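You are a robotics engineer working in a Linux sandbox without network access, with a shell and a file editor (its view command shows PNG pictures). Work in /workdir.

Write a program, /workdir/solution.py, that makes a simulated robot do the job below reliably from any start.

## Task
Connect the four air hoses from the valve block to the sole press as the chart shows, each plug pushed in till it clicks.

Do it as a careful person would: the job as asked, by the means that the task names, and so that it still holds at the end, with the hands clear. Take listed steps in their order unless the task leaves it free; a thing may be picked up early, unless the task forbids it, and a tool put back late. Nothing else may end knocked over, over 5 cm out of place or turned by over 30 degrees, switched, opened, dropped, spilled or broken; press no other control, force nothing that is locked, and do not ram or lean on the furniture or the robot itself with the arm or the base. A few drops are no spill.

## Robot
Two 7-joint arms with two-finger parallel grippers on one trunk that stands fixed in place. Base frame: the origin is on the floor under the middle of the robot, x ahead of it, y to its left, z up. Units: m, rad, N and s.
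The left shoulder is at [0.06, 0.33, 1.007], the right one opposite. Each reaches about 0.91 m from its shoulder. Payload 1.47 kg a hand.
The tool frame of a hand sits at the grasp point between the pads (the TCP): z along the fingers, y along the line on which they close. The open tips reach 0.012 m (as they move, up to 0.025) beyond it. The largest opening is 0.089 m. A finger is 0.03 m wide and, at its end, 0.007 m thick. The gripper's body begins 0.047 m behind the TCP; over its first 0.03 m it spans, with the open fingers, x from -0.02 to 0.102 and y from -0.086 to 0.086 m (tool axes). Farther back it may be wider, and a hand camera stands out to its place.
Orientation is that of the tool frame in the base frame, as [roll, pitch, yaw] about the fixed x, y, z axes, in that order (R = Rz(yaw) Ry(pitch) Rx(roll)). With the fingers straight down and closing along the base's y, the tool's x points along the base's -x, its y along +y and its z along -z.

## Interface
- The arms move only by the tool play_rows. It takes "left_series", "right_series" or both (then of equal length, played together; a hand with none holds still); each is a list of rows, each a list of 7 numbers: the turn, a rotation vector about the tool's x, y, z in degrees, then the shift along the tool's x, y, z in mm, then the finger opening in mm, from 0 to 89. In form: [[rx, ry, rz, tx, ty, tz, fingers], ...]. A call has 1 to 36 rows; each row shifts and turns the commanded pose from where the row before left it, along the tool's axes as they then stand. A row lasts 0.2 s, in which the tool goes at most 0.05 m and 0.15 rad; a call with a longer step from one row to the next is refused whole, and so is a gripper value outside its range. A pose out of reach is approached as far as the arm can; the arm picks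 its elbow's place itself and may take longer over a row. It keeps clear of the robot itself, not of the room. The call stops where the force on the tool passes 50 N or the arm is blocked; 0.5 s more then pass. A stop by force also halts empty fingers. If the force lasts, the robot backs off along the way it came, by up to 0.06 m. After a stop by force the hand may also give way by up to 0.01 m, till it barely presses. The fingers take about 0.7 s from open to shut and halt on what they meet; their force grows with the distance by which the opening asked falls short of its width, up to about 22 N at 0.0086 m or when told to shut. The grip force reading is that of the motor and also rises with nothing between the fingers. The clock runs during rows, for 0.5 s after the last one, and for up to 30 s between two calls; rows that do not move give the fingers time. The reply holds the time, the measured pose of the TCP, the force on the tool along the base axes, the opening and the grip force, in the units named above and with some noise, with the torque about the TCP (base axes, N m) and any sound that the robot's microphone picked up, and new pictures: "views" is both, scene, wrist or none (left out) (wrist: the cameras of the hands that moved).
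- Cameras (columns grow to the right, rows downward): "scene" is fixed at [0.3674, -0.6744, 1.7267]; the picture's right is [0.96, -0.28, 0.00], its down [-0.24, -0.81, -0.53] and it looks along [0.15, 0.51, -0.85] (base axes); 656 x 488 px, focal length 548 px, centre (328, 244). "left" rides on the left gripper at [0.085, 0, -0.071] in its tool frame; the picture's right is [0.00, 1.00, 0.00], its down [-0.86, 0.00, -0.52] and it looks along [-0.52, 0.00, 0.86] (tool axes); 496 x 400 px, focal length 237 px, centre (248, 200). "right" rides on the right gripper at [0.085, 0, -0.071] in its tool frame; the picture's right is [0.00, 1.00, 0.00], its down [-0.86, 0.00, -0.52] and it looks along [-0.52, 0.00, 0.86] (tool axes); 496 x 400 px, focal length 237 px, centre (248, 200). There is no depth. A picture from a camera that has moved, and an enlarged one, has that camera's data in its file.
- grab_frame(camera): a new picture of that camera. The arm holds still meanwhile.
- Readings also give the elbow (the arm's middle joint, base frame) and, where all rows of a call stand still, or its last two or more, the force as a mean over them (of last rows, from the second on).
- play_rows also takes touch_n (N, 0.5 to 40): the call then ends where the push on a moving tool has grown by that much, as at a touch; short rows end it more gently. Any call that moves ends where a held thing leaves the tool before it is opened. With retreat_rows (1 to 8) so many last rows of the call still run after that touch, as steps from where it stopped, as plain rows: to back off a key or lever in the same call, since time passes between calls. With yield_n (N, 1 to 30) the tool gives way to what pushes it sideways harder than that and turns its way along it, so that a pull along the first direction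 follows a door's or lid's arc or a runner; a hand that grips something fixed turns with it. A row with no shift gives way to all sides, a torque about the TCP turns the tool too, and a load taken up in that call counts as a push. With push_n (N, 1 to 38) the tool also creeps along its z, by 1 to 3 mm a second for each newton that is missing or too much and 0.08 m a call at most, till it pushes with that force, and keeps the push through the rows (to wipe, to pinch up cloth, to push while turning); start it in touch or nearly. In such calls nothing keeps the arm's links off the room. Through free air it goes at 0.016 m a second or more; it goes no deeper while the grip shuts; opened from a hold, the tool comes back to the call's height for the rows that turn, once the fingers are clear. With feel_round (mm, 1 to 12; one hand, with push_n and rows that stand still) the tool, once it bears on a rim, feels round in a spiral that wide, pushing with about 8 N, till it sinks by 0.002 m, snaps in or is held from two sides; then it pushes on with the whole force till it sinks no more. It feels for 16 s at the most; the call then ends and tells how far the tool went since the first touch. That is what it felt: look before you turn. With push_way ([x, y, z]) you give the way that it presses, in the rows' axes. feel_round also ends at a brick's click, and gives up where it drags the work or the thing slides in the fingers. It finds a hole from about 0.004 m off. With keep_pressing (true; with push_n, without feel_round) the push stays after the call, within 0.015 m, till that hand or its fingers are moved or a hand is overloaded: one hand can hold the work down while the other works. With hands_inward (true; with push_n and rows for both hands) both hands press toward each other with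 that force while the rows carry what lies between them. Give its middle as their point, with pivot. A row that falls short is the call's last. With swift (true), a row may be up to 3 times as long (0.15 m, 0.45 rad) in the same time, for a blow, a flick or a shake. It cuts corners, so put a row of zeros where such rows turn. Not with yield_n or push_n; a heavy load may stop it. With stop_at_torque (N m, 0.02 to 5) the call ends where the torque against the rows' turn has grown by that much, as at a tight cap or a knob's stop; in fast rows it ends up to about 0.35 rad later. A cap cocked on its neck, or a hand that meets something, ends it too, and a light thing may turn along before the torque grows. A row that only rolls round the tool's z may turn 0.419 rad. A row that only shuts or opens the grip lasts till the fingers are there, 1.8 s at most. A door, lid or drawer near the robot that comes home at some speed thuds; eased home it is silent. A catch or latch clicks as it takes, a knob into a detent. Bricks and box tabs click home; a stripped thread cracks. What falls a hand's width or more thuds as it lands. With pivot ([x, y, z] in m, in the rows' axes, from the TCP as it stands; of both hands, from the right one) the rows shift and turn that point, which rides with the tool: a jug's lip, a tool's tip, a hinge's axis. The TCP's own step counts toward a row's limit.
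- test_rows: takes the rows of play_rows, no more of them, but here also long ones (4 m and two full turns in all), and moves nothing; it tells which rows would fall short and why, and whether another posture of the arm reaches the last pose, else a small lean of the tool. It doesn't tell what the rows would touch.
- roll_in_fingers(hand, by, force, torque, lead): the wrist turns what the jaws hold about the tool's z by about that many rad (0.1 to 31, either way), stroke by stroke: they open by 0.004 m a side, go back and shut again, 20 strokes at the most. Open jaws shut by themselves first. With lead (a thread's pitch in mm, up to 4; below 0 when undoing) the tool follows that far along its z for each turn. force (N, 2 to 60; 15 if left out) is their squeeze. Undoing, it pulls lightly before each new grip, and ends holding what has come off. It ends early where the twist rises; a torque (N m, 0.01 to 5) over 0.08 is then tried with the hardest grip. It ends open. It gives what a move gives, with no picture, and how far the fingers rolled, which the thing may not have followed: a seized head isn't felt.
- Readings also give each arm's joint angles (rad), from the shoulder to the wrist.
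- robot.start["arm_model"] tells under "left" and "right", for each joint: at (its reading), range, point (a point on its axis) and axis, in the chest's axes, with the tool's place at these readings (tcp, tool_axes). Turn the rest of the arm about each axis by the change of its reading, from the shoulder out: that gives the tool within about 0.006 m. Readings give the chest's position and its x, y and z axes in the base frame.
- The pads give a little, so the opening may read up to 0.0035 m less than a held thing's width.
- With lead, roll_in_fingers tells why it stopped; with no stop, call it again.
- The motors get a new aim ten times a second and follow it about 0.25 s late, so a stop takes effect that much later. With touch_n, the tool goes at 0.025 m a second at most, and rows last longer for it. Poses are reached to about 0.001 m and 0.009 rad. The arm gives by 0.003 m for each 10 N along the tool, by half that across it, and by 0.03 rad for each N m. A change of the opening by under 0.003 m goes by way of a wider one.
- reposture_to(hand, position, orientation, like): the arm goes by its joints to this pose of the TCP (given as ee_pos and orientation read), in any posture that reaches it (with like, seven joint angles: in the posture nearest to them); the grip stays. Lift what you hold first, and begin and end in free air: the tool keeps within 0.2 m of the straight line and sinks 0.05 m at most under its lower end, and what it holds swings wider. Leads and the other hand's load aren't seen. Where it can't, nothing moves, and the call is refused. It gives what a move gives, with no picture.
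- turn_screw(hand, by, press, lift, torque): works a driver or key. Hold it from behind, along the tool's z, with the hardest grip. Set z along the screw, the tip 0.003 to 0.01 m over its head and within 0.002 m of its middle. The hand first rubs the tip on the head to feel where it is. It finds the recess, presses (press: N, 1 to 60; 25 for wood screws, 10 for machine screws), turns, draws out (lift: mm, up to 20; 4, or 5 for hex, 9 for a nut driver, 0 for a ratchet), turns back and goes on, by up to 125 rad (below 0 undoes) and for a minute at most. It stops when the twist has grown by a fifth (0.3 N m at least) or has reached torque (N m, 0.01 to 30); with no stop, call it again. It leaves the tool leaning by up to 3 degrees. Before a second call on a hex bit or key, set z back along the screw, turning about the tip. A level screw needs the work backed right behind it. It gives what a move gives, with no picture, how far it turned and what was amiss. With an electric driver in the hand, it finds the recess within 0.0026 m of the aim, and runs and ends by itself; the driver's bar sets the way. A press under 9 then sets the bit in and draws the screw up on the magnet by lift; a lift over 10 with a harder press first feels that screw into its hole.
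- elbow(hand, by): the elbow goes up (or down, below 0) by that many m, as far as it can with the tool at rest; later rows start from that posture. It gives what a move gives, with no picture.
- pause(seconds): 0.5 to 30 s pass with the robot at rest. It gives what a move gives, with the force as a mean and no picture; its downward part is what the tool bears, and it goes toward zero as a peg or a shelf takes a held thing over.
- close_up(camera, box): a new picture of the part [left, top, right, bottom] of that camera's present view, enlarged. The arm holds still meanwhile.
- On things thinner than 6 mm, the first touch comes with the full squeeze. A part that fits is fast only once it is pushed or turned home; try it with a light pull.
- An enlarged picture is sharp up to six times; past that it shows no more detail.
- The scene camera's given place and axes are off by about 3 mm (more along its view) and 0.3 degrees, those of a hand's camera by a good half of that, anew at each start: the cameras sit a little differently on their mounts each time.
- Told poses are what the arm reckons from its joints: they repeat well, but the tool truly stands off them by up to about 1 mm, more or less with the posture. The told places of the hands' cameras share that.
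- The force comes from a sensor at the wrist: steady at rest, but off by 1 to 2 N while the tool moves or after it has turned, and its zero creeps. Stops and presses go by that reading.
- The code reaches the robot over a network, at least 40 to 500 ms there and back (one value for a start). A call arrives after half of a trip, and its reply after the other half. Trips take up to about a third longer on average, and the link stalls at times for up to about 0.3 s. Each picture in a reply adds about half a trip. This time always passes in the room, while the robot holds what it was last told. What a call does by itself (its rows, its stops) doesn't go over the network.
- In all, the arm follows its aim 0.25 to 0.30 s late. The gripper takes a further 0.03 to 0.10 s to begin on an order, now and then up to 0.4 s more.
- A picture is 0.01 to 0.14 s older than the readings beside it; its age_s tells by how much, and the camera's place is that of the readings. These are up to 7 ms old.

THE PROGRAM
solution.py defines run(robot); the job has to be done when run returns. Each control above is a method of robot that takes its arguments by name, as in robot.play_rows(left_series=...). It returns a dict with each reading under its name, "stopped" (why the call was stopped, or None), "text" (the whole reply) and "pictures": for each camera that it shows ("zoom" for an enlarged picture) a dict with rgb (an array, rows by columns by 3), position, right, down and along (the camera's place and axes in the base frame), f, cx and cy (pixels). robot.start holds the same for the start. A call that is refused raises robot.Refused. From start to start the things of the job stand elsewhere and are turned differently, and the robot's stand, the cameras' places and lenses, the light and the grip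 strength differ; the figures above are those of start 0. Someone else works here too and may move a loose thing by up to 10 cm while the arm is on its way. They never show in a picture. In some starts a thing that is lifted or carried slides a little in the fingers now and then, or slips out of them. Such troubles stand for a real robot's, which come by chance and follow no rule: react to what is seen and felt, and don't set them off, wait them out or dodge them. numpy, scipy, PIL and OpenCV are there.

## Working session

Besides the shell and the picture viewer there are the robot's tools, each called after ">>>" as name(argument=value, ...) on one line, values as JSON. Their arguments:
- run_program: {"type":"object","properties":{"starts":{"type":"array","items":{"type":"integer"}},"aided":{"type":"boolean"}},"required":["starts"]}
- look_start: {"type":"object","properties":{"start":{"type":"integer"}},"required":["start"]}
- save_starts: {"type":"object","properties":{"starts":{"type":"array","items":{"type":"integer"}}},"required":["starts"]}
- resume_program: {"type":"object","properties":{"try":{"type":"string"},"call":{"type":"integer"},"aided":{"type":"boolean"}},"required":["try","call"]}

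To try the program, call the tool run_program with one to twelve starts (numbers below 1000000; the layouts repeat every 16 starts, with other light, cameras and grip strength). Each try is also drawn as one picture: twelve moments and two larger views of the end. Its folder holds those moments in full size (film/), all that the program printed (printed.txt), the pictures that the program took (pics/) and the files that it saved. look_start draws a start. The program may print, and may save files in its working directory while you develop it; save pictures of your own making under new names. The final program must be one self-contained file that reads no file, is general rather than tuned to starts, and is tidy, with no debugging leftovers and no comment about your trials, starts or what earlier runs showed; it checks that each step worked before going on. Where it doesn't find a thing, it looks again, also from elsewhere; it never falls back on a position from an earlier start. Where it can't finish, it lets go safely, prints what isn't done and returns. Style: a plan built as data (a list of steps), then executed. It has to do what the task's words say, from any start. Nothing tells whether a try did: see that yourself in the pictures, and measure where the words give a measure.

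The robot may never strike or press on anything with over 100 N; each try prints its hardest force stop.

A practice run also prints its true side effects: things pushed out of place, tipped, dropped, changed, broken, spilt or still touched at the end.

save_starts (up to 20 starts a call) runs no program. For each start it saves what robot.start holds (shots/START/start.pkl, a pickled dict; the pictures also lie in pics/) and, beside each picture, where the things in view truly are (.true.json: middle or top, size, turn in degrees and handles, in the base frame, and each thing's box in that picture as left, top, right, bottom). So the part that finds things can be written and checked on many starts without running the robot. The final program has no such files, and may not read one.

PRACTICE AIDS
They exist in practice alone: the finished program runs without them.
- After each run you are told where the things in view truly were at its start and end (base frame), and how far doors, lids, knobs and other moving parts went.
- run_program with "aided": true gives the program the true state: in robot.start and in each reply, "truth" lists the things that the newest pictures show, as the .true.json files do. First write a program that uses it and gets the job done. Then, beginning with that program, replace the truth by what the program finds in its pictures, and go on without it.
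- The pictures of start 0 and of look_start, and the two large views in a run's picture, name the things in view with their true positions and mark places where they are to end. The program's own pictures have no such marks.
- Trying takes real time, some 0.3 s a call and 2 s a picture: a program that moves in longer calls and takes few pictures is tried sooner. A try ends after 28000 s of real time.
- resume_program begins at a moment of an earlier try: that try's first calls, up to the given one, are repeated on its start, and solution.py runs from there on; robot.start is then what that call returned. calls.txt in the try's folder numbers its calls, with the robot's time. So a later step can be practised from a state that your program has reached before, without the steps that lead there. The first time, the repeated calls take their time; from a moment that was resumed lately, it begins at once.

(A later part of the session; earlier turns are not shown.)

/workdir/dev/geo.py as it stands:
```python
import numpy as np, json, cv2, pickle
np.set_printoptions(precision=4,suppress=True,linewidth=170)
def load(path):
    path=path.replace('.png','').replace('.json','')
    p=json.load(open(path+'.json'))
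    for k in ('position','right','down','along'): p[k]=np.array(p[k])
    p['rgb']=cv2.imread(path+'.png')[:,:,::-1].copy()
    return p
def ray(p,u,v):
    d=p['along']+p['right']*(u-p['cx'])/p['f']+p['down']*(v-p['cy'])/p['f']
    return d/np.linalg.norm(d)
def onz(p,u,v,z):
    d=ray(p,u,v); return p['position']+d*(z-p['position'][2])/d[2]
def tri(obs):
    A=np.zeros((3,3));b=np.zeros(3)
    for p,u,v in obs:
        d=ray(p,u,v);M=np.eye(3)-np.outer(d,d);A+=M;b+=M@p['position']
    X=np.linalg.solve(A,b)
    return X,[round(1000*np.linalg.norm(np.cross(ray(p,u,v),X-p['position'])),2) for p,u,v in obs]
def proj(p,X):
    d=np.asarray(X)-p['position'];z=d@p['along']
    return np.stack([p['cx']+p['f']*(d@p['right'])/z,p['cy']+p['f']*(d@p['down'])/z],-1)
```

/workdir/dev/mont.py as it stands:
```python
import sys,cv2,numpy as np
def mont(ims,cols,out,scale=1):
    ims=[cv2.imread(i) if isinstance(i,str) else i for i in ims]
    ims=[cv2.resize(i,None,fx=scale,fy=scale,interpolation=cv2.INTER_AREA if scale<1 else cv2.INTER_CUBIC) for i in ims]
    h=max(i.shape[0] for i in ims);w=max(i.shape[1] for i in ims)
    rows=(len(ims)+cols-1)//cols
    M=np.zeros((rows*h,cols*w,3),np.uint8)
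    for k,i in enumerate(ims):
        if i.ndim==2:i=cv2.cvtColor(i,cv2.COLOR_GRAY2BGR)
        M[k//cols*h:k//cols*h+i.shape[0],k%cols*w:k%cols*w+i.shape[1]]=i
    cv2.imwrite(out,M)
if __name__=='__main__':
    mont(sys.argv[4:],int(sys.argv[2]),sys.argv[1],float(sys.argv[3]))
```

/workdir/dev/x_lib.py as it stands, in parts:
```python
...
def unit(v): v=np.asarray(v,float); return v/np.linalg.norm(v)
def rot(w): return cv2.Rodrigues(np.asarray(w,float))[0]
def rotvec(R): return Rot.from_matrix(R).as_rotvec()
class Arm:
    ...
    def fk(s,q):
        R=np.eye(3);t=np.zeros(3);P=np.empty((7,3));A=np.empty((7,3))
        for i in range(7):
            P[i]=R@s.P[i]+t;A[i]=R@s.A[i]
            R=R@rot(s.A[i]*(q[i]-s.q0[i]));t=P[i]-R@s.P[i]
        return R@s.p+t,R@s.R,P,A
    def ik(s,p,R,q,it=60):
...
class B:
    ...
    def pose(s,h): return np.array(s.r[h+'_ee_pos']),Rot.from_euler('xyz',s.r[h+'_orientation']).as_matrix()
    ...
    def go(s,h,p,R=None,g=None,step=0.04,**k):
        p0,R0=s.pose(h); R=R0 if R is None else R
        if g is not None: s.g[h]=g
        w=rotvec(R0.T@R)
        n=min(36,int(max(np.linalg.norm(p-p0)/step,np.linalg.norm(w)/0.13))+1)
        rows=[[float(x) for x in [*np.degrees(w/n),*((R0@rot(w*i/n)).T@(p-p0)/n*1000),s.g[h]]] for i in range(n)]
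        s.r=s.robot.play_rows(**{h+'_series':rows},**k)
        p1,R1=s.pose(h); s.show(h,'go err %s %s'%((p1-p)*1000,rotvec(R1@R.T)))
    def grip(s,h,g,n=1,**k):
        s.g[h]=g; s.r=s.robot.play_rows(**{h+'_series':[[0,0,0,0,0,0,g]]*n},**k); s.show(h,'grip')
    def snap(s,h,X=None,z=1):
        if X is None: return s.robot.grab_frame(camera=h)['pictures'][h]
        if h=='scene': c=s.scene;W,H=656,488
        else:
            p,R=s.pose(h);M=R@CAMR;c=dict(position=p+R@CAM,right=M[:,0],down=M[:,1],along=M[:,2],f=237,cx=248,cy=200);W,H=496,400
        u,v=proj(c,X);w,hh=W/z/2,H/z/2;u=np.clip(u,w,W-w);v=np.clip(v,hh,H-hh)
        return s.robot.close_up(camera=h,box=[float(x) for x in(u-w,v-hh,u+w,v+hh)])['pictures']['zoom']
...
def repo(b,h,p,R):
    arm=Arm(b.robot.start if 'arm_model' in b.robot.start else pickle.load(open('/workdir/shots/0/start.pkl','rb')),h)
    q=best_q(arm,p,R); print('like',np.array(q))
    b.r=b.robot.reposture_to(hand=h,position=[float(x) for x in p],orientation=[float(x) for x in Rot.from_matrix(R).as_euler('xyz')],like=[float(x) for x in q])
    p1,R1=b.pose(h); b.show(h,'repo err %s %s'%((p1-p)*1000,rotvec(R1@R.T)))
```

View /workdir/pics/a.png

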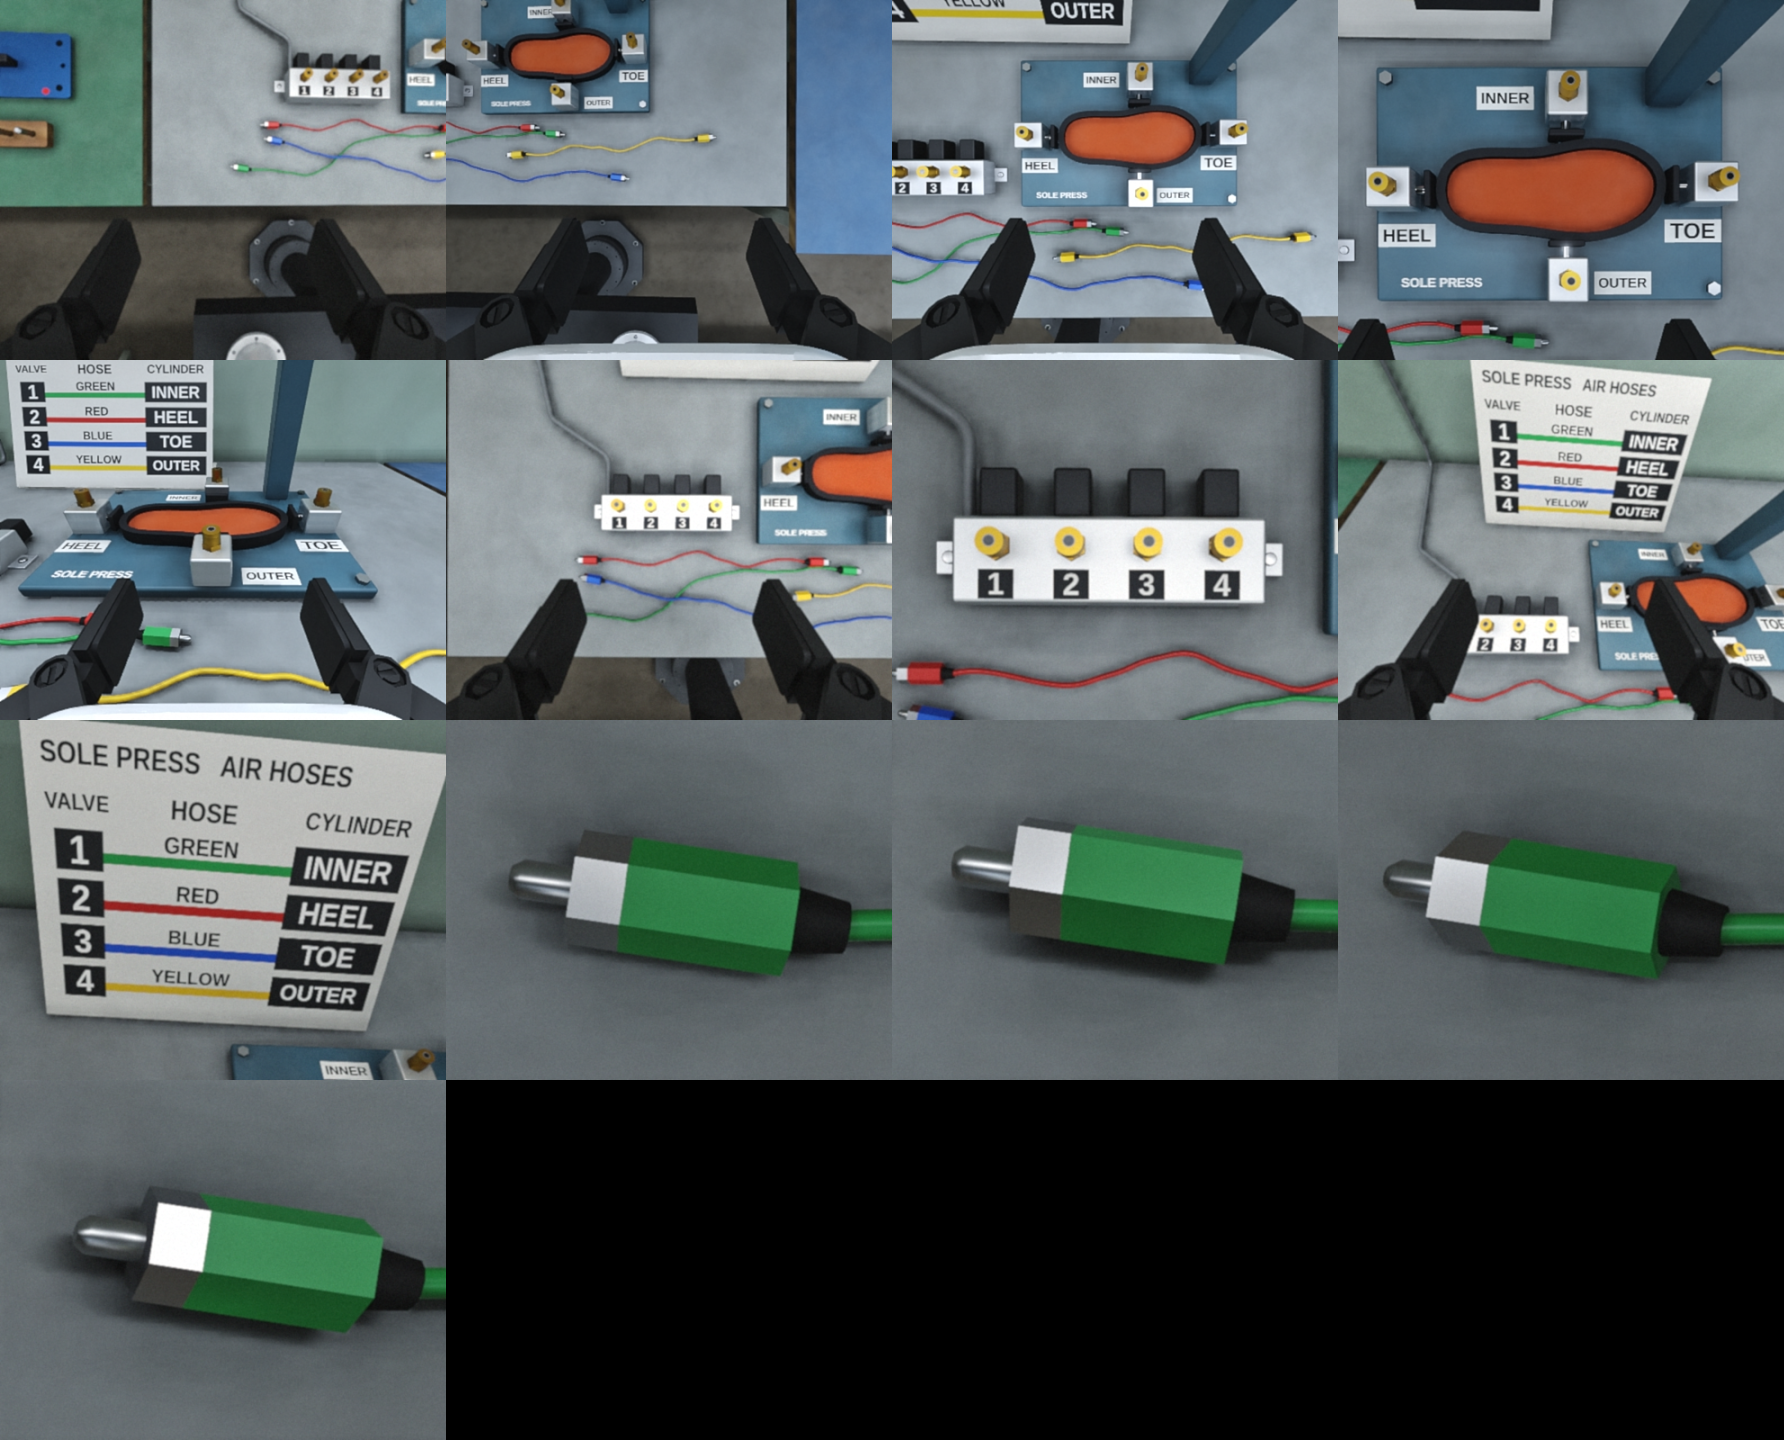

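```bash
cd /workdir; cat > dev/x3.py <<'E'
def run(robot):
    b=B(robot); A=np.array; b.scene=robot.start['pictures']['scene']
    p=A([.66,-.2,1.0]); v=unit(p-A([.1,0,0])-b.scene['position']); z=unit(A([1.,0,0])-v*v[0]); y=v; x=np.cross(y,z)
    R=np.column_stack([x,y,z])
    if R[2,0]<0: R=R@np.diag([-1,-1,1])
    repo(b,'right',p,R); b.grip('right',28); out=[(b.pose('right'),b.snap('scene',p-z*.14,3.2))]
    R=R@rot([0,0,np.pi/2])
    if R[2,0]<0: R=R@np.diag([-1,-1,1])
    b.go('right',p,R); out.append((b.pose('right'),b.snap('scene',p-z*.14,3.2)))
    pickle.dump(out,open('o.pkl','wb'))
E
cat dev/x_lib.py dev/x3.py > solution.py; rm pics/a.png
```

```text
(no output)
```

>>> run_program(starts=[0], aided=true)

```text
start 0: the program ran to its end; ended at 11 s after 5 calls; force stops 0; side effects: none; picture: runs/010_start0/film.png
truly, at the start (base frame, m): green air hose middle [0.513, 0.108, 0.743]; green hose plug middle [0.475, 0.364, 0.747], turned -6.0 degrees; green hose plug middle [0.55, -0.151, 0.747], turned -8.0 degrees; red air hose middle [0.566, 0.103, 0.743]; red hose plug middle [0.566, 0.3, 0.747], turned -139.0 degrees; red hose plug middle [0.565, -0.095, 0.747], turned -127.0 degrees; blue air hose middle [0.48, 0.001, 0.743]; blue hose plug middle [0.534, 0.293, 0.747], turned 176.0 degrees; blue hose plug middle [0.456, -0.293, 0.747], turned 148.0 degrees; yellow air hose middle [0.523, -0.271, 0.743]; yellow hose plug middle [0.506, -0.064, 0.747], turned -132.0 degrees; yellow hose plug middle [0.539, -0.479, 0.747], turned -146.0 degrees
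truly, at the end (base frame, m): green air hose middle [0.513, 0.108, 0.743]; green hose plug middle [0.475, 0.364, 0.747], turned -6.0 degrees; green hose plug middle [0.55, -0.151, 0.747], turned -8.0 degrees; red air hose middle [0.566, 0.103, 0.743]; red hose plug middle [0.566, 0.3, 0.747], turned -139.0 degrees; red hose plug middle [0.565, -0.095, 0.747], turned -127.0 degrees; blue air hose middle [0.48, 0.001, 0.743]; blue hose plug middle [0.534, 0.293, 0.747], turned 176.0 degrees; blue hose plug middle [0.456, -0.293, 0.747], turned 148.0 degrees; yellow air hose middle [0.523, -0.271, 0.743]; yellow hose plug middle [0.506, -0.064, 0.747], turned -132.0 degrees; yellow hose plug middle [0.539, -0.479, 0.747], turned -146.0 degrees; hose chart middle [0.979, 0.032, 0.873], turned -91.0 degrees
like [ 0.4458  0.255  -0.0581  2.3303 -2.6099  1.2604  1.8976]
repo err [-0.1  0.3 -0.5] [-0.0023 -0.0029  0.0033] right 5.6 [0.6599, -0.1997, 0.9995] F [-0.2, -0.3, -0.4] w 0.0887 0.0 q [0.485, 0.258, -0.098, 2.33, -2.611, 1.26, 1.908] None {}
grip right 7.1 [0.6599, -0.1997, 0.9996] F [-0.1, -0.2, -0.5] w 0.0276 0.0 q [0.485, 0.258, -0.099, 2.33, -2.611, 1.26, 1.906] None {}
go err [0.1 0.2 0.2] [ 0.004   0.0044 -0.0044] right 10.6 [0.6601, -0.1998, 1.0002] F [-0.5, 0.1, -0.4] w 0.0276 0.2 q [-0.763, 0.599, 1.173, 2.37, -2.852, 1.47, 3.056] None {}
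```

```bash
cd /workdir; R=$(ls -d runs/* | tail -1); python3 - $R <<'E'
import sys,glob; sys.path.insert(0,'dev')
from geo import *
out=[]
for k,((t,R),p) in enumerate(pickle.load(open(sys.argv[1]+'/o.pkl','rb'))):
    im=cv2.resize((255*(p['rgb'][:,:,::-1]/255.)**.6).astype(np.uint8),None,fx=1.5,fy=1.5,interpolation=cv2.INTER_CUBIC)
    for x in range(-120,141,20):
        for z in range(-300,41,20):
            u,v=proj(p,t+R[:,k]*x/1000+R[:,2]*z/1000)*1.5+.25
            cv2.circle(im,(int(u),int(v)),2 if x%100 and z%100 else 3,(0,0,255) if x%100 and z%100 else (0,255,255),-1)
    out.append(im)
cv2.imwrite('pics/a.png',np.hstack(out))
E
```

```text
(no output)
```

View /workdir/pics/a.png

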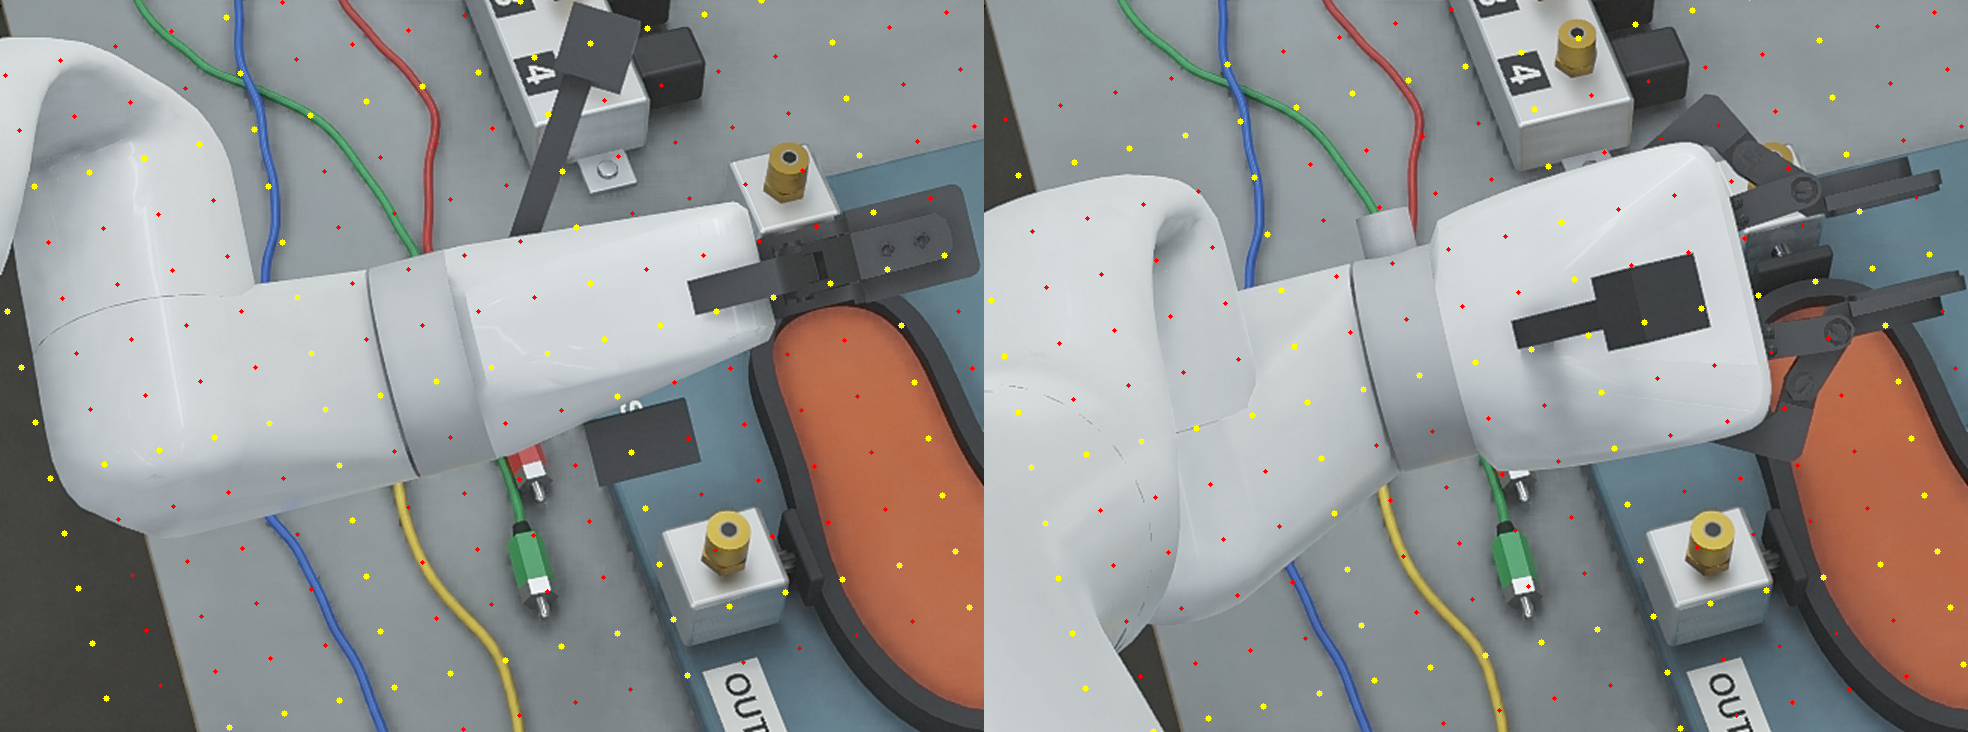

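```bash
cd /workdir; python3 - <<'E'
import sys; sys.path.insert(0,'dev')
from geo import *
P='runs/008_start0/pics/'
V=[load(P+n) for n in ['022_zoom','024_zoom','026_zoom','028_zoom']]
off=[(446,720),(892,720),(1338,720),(0,1080)]
pts={'f1':[(574,857),(1015,839),(1434,857),(158,1203)],'f2':[(566,917),(1009,882),(1426,917),(149,1264)],
'm1':[(628,866),(1069,847),(1489,865),(212,1212)],'m2':[(619,926),(1062,891),(1480,926),(203,1273)],
'r1':[(800,891),(1241,873),(1662,890),(383,1238)],'r2':[(791,952),(1233,917),(1653,951),(375,1298)]}
X={}
for k,l in pts.items():
    obs=[]
    for i in (0,2,3):
        u,v=(np.array(l[i])-off[i])/0.9
        g=V[i]['rgb'][...,1 if k[0]=='r' else 0].astype(np.float32)
        c=cv2.cornerSubPix(g,np.float32([[[u,v]]]),(5,5),(-1,-1),(3,40,.001))[0,0]
        obs.append((V[i],*c))
    X[k],e=tri(obs);print(k,X[k],e)
d=lambda a,b:round(1000*np.linalg.norm(X[a]-X[b]),2)
print(d('f1','f2'),d('m1','m2'),d('f1','m1'),d('f2','m2'),d('m1','r1'),d('m2','r2'))
z=X['f1'][2]-.007
o=lambda x,y:onz(V[0],(x-446)/.9,(y-720)/.9,z)
a=(X['f1']+X['f2']-X['r1']-X['r2']);a/=np.linalg.norm(a);m=(X['m1']+X['m2'])/2
print('tip',(o(508,879)-m)@a,'boot',(o(851,924)-m)@a,'pin d',np.linalg.norm(o(550,863)-o(545,902)),'boot d',np.linalg.norm(o(802,887)-o(793,952)),np.linalg.norm(o(853,900)-o(846,949)),'hose',np.linalg.norm(o(880,911)-o(880,942)))
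# fixtures
W={n:load(P+n) for n in ['002_left','005_right','007_right','008_zoom','011_right','015_left','016_zoom','018_left','019_zoom']}
O={'002_left':(0,0),'005_right':(446,0),'007_right':(892,0),'008_zoom':(1338,0),'011_right':(0,360),'015_left':(446,360),'016_zoom':(892,360),'018_left':(1338,360),'019_zoom':(0,720)}
q=lambda n,x,y:(W[n],(x-O[n][0])/.9,(y-O[n][1])/.9)
print('inner',tri([q('008_zoom',1570,80),q('011_right',217,471)]),'outer',tri([q('008_zoom',1569.5,281),q('011_right',211.5,530)]))
print('heel',tri([q('008_zoom',1376,181),q('011_right',81,490)]),'toe',tri([q('008_zoom',1729,178),q('011_right',325,490)]))
print('valve top',[onz(*q('016_zoom',x,y),.777) for x,y in [(953,518),(1265,518),(1265,601),(953,601)]],'sol',onz(*q('016_zoom',980,469),.772))
print('plate',[onz(*q('008_zoom',x,y),.752) for x,y in [(1378,68),(1722,68),(1722,301),(1379,301)]])
print('outer blk',[onz(*q('008_zoom',x,y),.791) for x,y in [(1549,259),(1588,301)]],'heel blk',[onz(*q('008_zoom',x,y),.791) for x,y in [(1367,167),(1409,206)]])
print('nest',[onz(*q('008_zoom',x,y),.765) for x,y in [(1438,190),(1664,190),(1570,143),(1570,241)]])
print('chart',[onz(*q('018_left',x,y),.74) for x,y in [(1485,523),(1665,532)]])
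print('table',[onz(*q('002_left',x,y),.74) for x,y in [(152,206),(440,206)]],[onz(*q('005_right',x,y),.74) for x,y in [(786,206)]])
S=[load(f'shots/{s}/pics/000_scene') for s in (0,16)]
print('post top',tri([(S[0],574,184),(S[1],1206-656,654-488)]),'chart tl',tri([(S[0],609,138),(S[1],1203-656,623-488)]))
E
```

```text
f1 [0.481  0.3769 0.7594] [np.float64(0.16), np.float64(0.23), np.float64(0.09)]
f2 [0.4729 0.3782 0.7594] [np.float64(0.13), np.float64(0.21), np.float64(0.09)]
m1 [0.4799 0.3699 0.7593] [np.float64(0.12), np.float64(0.19), np.float64(0.09)]
m2 [0.4718 0.3711 0.7593] [np.float64(0.11), np.float64(0.22), np.float64(0.14)]
r1 [0.4763 0.3471 0.7593] [np.float64(0.05), np.float64(0.11), np.float64(0.16)]
r2 [0.4683 0.3483 0.7594] [np.float64(0.11), np.float64(0.23), np.float64(0.12)]
8.15 8.2 7.11 7.18 23.08 23.05
tip 0.016528108649662848 boot -0.03167238380773661 pin d 0.005483365858981823 boot d 0.009139507401350026 0.006892259007321279 hose 0.004315466461926412
inner (array([ 0.8012, -0.1893,  0.807 ]), [np.float64(0.39), np.float64(0.39)]) outer (array([ 0.6189, -0.1887,  0.8103]), [np.float64(1.43), np.float64(1.43)])
heel (array([ 0.7098, -0.0157,  0.812 ]), [np.float64(1.4), np.float64(1.4)]) toe (array([ 0.7102, -0.3304,  0.8124]), [np.float64(0.4), np.float64(0.4)])
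valve top [array([0.6726, 0.2692, 0.777 ]), array([0.6735, 0.0593, 0.777 ]), array([0.6176, 0.0591, 0.777 ]), array([0.6168, 0.269 , 0.777 ])] sol [0.7071 0.2525 0.772 ]
plate [array([0.8435, 0.0093, 0.752 ]), array([ 0.8417, -0.3585,  0.752 ]), array([ 0.5924, -0.3577,  0.752 ]), array([0.5943, 0.0098, 0.752 ])]
outer blk [array([ 0.6386, -0.1701,  0.791 ]), array([ 0.5982, -0.2072,  0.791 ])] heel blk [array([0.7274, 0.0034, 0.791 ]), array([ 0.6899, -0.0365,  0.791 ])]
nest [array([ 0.7102, -0.0575,  0.765 ]), array([ 0.7091, -0.2908,  0.765 ]), array([ 0.758, -0.194,  0.765]), array([ 0.6569, -0.1935,  0.765 ])]
chart [array([0.8894, 0.2492, 0.74  ]), array([ 0.8838, -0.1876,  0.74  ])]
table [array([0.3938, 0.5514, 0.74  ]), array([ 0.3895, -0.0922,  0.74  ])] [array([ 0.3945, -0.6457,  0.74  ])]
post top (array([ 0.8773, -0.2834,  1.0672]), [np.float64(3.61), np.float64(3.61)]) chart tl (array([ 0.9578, -0.2166,  1.0842]), [np.float64(8.72), np.float64(8.72)])
```

>>> save_starts(starts=[20,21,22,23,24,25,26,27,28,29,30,31,32,48,64,80,96,112,128,144])

```text
shots/20: start.pkl, pics/000_scene.true.json, pics/000_right.true.json, pics/000_left.true.json
shots/21: start.pkl, pics/000_scene.true.json, pics/000_right.true.json, pics/000_left.true.json
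shots/22: start.pkl, pics/000_scene.true.json, pics/000_right.true.json, pics/000_left.true.json
shots/23: start.pkl, pics/000_scene.true.json, pics/000_right.true.json, pics/000_left.true.json
shots/24: start.pkl, pics/000_scene.true.json, pics/000_right.true.json, pics/000_left.true.json
shots/25: start.pkl, pics/000_scene.true.json, pics/000_right.true.json, pics/000_left.true.json
shots/26: start.pkl, pics/000_scene.true.json, pics/000_right.true.json, pics/000_left.true.json
shots/27: start.pkl, pics/000_scene.true.json, pics/000_right.true.json, pics/000_left.true.json
shots/28: start.pkl, pics/000_scene.true.json, pics/000_right.true.json, pics/000_left.true.json
shots/29: start.pkl, pics/000_scene.true.json, pics/000_right.true.json, pics/000_left.true.json
shots/30: start.pkl, pics/000_scene.true.json, pics/000_right.true.json, pics/000_left.true.json
shots/31: start.pkl, pics/000_scene.true.json, pics/000_right.true.json, pics/000_left.true.json
shots/32: start.pkl, pics/000_scene.true.json, pics/000_right.true.json, pics/000_left.true.json
shots/48: start.pkl, pics/000_scene.true.json, pics/000_right.true.json, pics/000_left.true.json
shots/64: start.pkl, pics/000_scene.true.json, pics/000_right.true.json, pics/000_left.true.json
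shots/80: start.pkl, pics/000_scene.true.json, pics/000_right.true.json, pics/000_left.true.json
shots/96: start.pkl, pics/000_scene.true.json, pics/000_right.true.json, pics/000_left.true.json
shots/112: start.pkl, pics/000_scene.true.json, pics/000_right.true.json, pics/000_left.true.json
shots/128: start.pkl, pics/000_scene.true.json, pics/000_right.true.json, pics/000_left.true.json
shots/144: start.pkl, pics/000_scene.true.json, pics/000_right.true.json, pics/000_left.true.json
```

```bash
cd /workdir; cat > dev/t_fing.py <<'E'
import sys,glob; sys.path.insert(0,'dev')
from geo import *
def tips(g):
    out=[]
    for side,u0 in((-1,115),(1,321)):
        c=cv2.resize(g[220:290,u0:u0+60].astype(np.float32),None,fx=8,fy=8,interpolation=cv2.INTER_CUBIC)
        lo=np.median(c[-40:,:][:,100:-100]); 
        m=(c<lo+35).astype(np.uint8)
        n,l=cv2.connectedComponents(m); k=np.bincount(l[-1][l[-1]>0]).argmax(); m=l==k
        top=np.argmax(m.sum(1)>48)
        rows=np.arange(top+24,min(top+140,559))
        e=np.argmax(m[rows],1) if side<0 else 479-np.argmax(m[rows,::-1],1)
        f=np.polyfit(rows,e,1); res=np.std(e-np.polyval(f,rows))
        out.append((u0+(np.polyval(f,top)+.5)/8-.5,220+(top+.5)/8-.5,res,f[0]))
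    return np.array(out)
A=[]
for f in sorted(glob.glob('shots/*/pics/000_[lr]*.png'))+glob.glob('runs/008*/pics/*t.png'):
    p=load(f)
    try: t=tips(p['rgb'].max(2))
    except Exception as e: continue
    if t[:,2].max()<1.5 and abs(t[0,1]-t[1,1])<2 and abs(abs(t[:,3])-.7).max()<.15:
        print(f,t[:,:2].ravel().round(1),(t[1,0]-t[0,0]).round(1),t[:,3].round(2))
        if 'shots' in f:A.append([t[:,0].mean(),t[:,1].mean(),t[1,0]-t[0,0]])
print(len(A),np.mean(A,0),np.std(A,0))
E
python3 dev/t_fing.py; python3 dev/mont.py pics/a.png 3 1 shots/{32,48,64,80,96,112}/pics/000_scene.png
```

```text
shots/1/pics/000_right.png [134.3 240.1 362.8 239.4] 228.5 [-0.61  0.63]
shots/11/pics/000_right.png [125.9 242.7 368.9 242.1] 243.0 [-0.65  0.66]
shots/112/pics/000_right.png [134.  239.1 366.6 239.3] 232.6 [-0.63  0.66]
shots/12/pics/000_right.png [127.  243.7 369.5 242.8] 242.6 [-0.65  0.64]
shots/13/pics/000_right.png [133.2 237.9 365.1 238.2] 231.9 [-0.63  0.64]
shots/14/pics/000_right.png [131.  238.2 360.8 236.7] 229.8 [-0.64  0.63]
shots/15/pics/000_right.png [127.3 238.8 360.4 239.3] 233.1 [-0.67  0.63]
shots/18/pics/000_right.png [129.7 241.1 363.2 241.7] 233.6 [-0.63  0.62]
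shots/2/pics/000_right.png [130.  240.3 367.4 240.3] 237.4 [-0.64  0.66]
shots/21/pics/000_right.png [135.3 238.3 366.6 238.8] 231.2 [-0.62  0.66]
shots/23/pics/000_right.png [131.8 240.1 355.5 240.9] 223.7 [-0.63  0.59]
shots/25/pics/000_left.png [127.6 235.7 361.5 237.4] 233.8 [-0.61  0.64]
shots/25/pics/000_right.png [130.2 240.7 360.3 240.6] 230.1 [-0.65  0.63]
shots/27/pics/000_right.png [137.  240.6 366.9 240.7] 229.9 [-0.61  0.67]
shots/28/pics/000_right.png [128.3 241.3 365.4 241.8] 237.1 [-0.65  0.63]
shots/31/pics/000_right.png [127.2 240.1 363.8 240.7] 236.6 [-0.66  0.64]
shots/32/pics/000_right.png [128.2 241.7 366.2 241.7] 238.0 [-0.66  0.66]
shots/4/pics/000_right.png [134.6 236.9 363.3 236.8] 228.7 [-0.63  0.65]
shots/48/pics/000_right.png [131.6 243.1 354.7 243.1] 223.0 [-0.62  0.59]
shots/5/pics/000_left.png [128.6 242.9 363.  243.2] 234.4 [-0.62  0.63]
shots/6/pics/000_right.png [130.1 246.1 366.9 245.9] 236.8 [-0.63  0.65]
shots/7/pics/000_right.png [130.  242.4 361.5 242.4] 231.5 [-0.63  0.62]
shots/80/pics/000_right.png [129.9 242.8 368.2 242.7] 238.3 [-0.63  0.66]
shots/9/pics/000_right.png [133.1 242.2 362.3 241.6] 229.2 [-0.62  0.63]
runs/008_start0/pics/007_right.png [130.6 242.4 360.1 242.2] 229.5 [-0.64  0.62]
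24 [247.2194 240.724  233.1213] [2.2751 2.2307 4.9416]
```

View /workdir/pics/a.png

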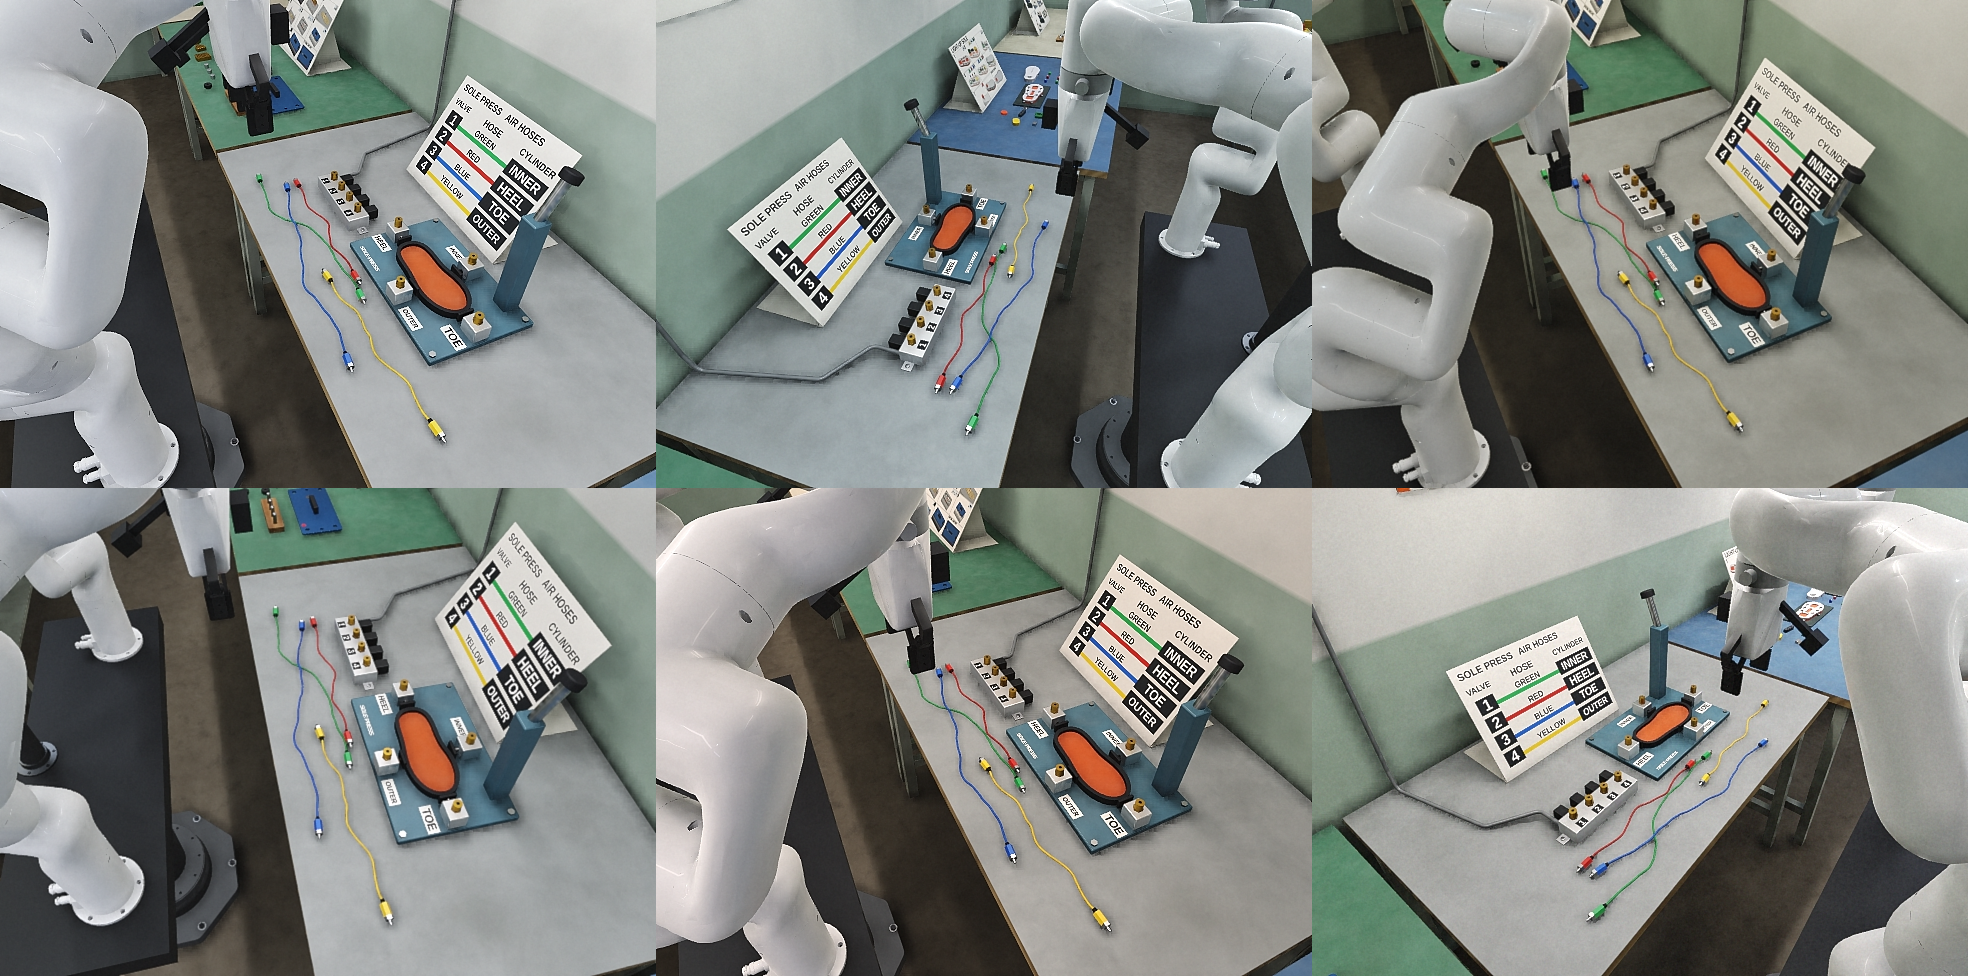

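```bash
cd /workdir; python3 - <<'E'
import sys; sys.path.insert(0,'dev')
from x_lib import *
from geo import *
S={s:load(f'shots/{s}/pics/000_scene') for s in (32,48,64,80,96,112)}
O={32:(0,0),48:(656,0),64:(1312,0),80:(0,488),96:(656,488),112:(1312,488)}
q=lambda n,x,y:(S[n],x-O[n][0],y-O[n][1])
print('knob',tri([q(32,572,173),q(48,911,103),q(80,573,678),q(112,1648,592)]))
print('posttop',tri([q(32,536,220),q(48,929,138),q(80,527,717),q(112,1659,626)]))
print('chart tr',tri([q(32,579,157),q(48,838,138),q(80,611,644),q(112,1578,616)]))
print('chart tl',tri([q(32,467,76),q(48,727,235),q(80,514,522),q(112,1447,670)]))
print('chart bl',tri([q(32,404,173),q(48,824,328),q(80,435,622),q(112,1507,781)]))
print('table fl',tri([q(32,219,150),q(80,240,574),q(96,860,636)]),onz(*q(112,1343,824),.74))
st=pickle.load(open('shots/0/start.pkl','rb'))
L,R_=Arm(st,'left'),Arm(st,'right')
def follow(a,q0,q1,n=40):
    p0,R0=a.fk(q0)[:2];p1,R1=a.fk(q1)[:2];w=rotvec(R0.T@R1);q=np.array(q0)
    for i in range(1,n+1):
        q=a.ik(p0+(p1-p0)*i/n,R0@rot(w*i/n),q)
        if q is None:break
    print(np.array(q1),'\n',q,'\n')
follow(R_,[-0.339,-0.798,-0.009,2.524,0.262,0.925,-0.438],[-0.504,0.01,0.867,2.094,-0.372,0.56,0.634])
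follow(R_,[-0.504,0.01,0.867,2.094,-0.372,0.56,0.634],[-0.536,0.588,0.873,2.766,-2.89,1.623,2.723])
follow(L,[-0.332,-0.791,-0.01,2.52,0.255,0.927,-0.435],[-0.545,-0.211,0.883,2.251,-0.051,0.515,0.414])
follow(L,[0.276,0.143,0.014,2.36,-0.942,1.051,2.396],[-0.192,0.264,0.253,2.129,1.29,0.461,1.272])
follow(L,[-1.18,-0.62,1.491,2.356,-0.284,-0.227,1.018],[-2.178,-0.297,1.827,2.873,-0.883,-0.557,0.656])
print(L.fk([-0.204,0.38,0.274,2.107,1.443,0.415,1.077])[0],L.A,R_.A)
import time;t=time.time();[L.fk(L.q0) for i in range(1000)];print(time.time()-t)
E
```

```text
knob (array([ 0.8577, -0.2952,  1.0812]), [np.float64(1.81), np.float64(1.59), np.float64(2.17), np.float64(0.68)])
posttop (array([ 0.814 , -0.2913,  0.9904]), [np.float64(4.63), np.float64(7.07), np.float64(4.71), np.float64(4.75)])
chart tr (array([ 1.0248, -0.1765,  1.0076]), [np.float64(7.11), np.float64(4.86), np.float64(4.99), np.float64(4.52)])
chart tl (array([1.0308, 0.2411, 1.0064]), [np.float64(3.28), np.float64(8.23), np.float64(4.73), np.float64(7.19)])
chart bl (array([0.8817, 0.2396, 0.7439]), [np.float64(10.51), np.float64(1.28), np.float64(3.49), np.float64(7.72)])
table fl (array([0.4032, 0.6344, 0.6963]), [np.float64(9.97), np.float64(0.8), np.float64(10.55)]) [1.0748 0.5515 0.74  ]
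[-0.504  0.01   0.867  2.094 -0.372  0.56   0.634] 
 [-0.5443  0.0105  0.9074  2.094  -0.3731  0.5602  0.6348] 

[-0.536  0.588  0.873  2.766 -2.89   1.623  2.723] 
 [-0.4547  0.5406  0.8187  2.7626 -2.8507  1.6062  2.7749] 

[-0.545 -0.211  0.883  2.251 -0.051  0.515  0.414] 
 [-0.5291 -0.207   0.8679  2.2509 -0.061   0.5153  0.4212] 

[-0.192  0.264  0.253  2.129  1.29   0.461  1.272] 
 [-0.2009  0.2646  0.2627  2.1292  1.2877  0.4589  1.273 ] 

[-2.178 -0.297  1.827  2.873 -0.883 -0.557  0.656] 
 [-2.2989 -0.1704  1.9915  2.9119 -0.6695 -0.4778  0.4264] 

[0.6398 0.2533 0.8405] [[ 0.      0.     -1.    ]
 [ 0.7392  0.6735  0.    ]
 [ 0.1481 -0.1626 -0.9755]
 [ 0.6205  0.7834 -0.0364]
 [-0.7811  0.6132 -0.1177]
 [ 0.6175  0.7865 -0.0006]
 [ 0.0007  0.0002  1.    ]] [[ 0.      0.      1.    ]
 [-0.9217  0.3878  0.    ]
 [-0.2485 -0.5907  0.7677]
 [-0.7062  0.6529  0.2738]
 [ 0.7068  0.6721  0.2205]
 [-0.6891  0.7246  0.0005]
 [-0.0005  0.0002 -1.    ]]
0.0661020278930664
```

```bash
cd /workdir; python3 - <<'E'
import sys,glob; sys.path.insert(0,'dev')
from geo import *
from collections import defaultdict
D=defaultdict(list);G=[]
for f in sorted(glob.glob('shots/*/pics/000_*.png')):
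    p=load(f);rgb=p['rgb'].astype(np.float32);px=rgb.reshape(-1,3);g=np.ones(3)
    for tol in(.25,.12):
        q=px*g;k=(np.ptp(q,axis=1)<tol*q.max(1))&(q.max(1)>90)&(px.max(1)<240);m=np.median(px[k]/px[k].mean(1,keepdims=True),0);g=1/m
    G.append(g);hsv=cv2.cvtColor((rgb*g).astype(np.float32),cv2.COLOR_RGB2HSV)
    T=[(t['name'].split()[0],t['centre']) for t in json.load(open(f.replace('.png','.true.json')))['things'] if 'plug' in t['name']]
    if int(f.split('/')[1])%16==0: T+=[('brass',[.654,y,.788]) for y in(.24,.19,.14,.09)]+[('brass',[.71,-.016,.802]),('brass',[.62,-.189,.802]),('sole',[.71,-.18,.76]),('plate',[.81,-.05,.752]),('plate',[.63,-.3,.752]),('post',[.81,-.295,.85])]
    for n,c in T:
        u,v=proj(p,c).astype(int);w=hsv[max(v-3,0):v+4,max(u-3,0):u+4].reshape(-1,3)
        if len(w)<20:continue
        w=w[np.argsort(-w[:,1]*w[:,2])[:6]];w[:,0]=(w[:,0]+40)%360-40;m=np.median(w,0)
        if m[1]>.3:D[n].append(m)
print(np.min(G,0),np.max(G,0))
for n,l in D.items():print(n,len(l),np.percentile(l,[2,10,50,90,98],axis=0).T.round(2).tolist())
p=load('runs/004_start0/pics/030_zoom');q=load('runs/008_start0/pics/016_zoom')
cv2.imwrite('pics/a.png',np.hstack([cv2.resize((255*(p['rgb'][:,100:400,::-1]/255.)**.55).astype(np.uint8),None,fx=2,fy=2),cv2.resize(q['rgb'][160:260,150:250,::-1],None,fx=8,fy=8)]))
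E
```

```text
[0.9458 0.9667 0.9399] [1.0787 1.021  1.0696]
green 230 [[134.01, 135.45, 137.47, 140.07, 141.17], [0.41, 0.47, 0.56, 0.65, 0.74], [120.97, 146.2, 184.9, 216.29, 236.74]]
red 234 [[1.05, 1.4, 2.15, 3.08, 24.27], [0.53, 0.62, 0.69, 0.77, 0.8], [152.44, 181.57, 213.79, 241.2, 249.34]]
blue 237 [[214.54, 216.69, 219.16, 221.49, 223.51], [0.49, 0.57, 0.66, 0.74, 0.84], [133.96, 179.16, 214.52, 240.58, 253.53]]
yellow 238 [[45.92, 48.07, 50.72, 53.09, 77.93], [0.55, 0.62, 0.72, 0.8, 0.85], [182.4, 203.06, 235.65, 252.62, 259.25]]
brass 180 [[35.19, 37.09, 38.92, 41.7, 43.42], [0.58, 0.59, 0.66, 0.72, 0.77], [110.54, 131.31, 161.56, 201.61, 226.9]]
sole 30 [[15.5, 16.23, 17.96, 20.59, 23.12], [0.68, 0.71, 0.75, 0.78, 0.78], [185.56, 197.2, 213.34, 249.27, 256.68]]
plate 54 [[196.01, 197.21, 198.65, 200.29, 201.12], [0.31, 0.32, 0.34, 0.38, 0.39], [117.4, 128.34, 147.67, 172.14, 190.99]]
post 25 [[198.8, 200.33, 202.27, 204.48, 205.62], [0.34, 0.38, 0.44, 0.47, 0.49], [54.46, 59.98, 80.83, 98.09, 103.16]]
```

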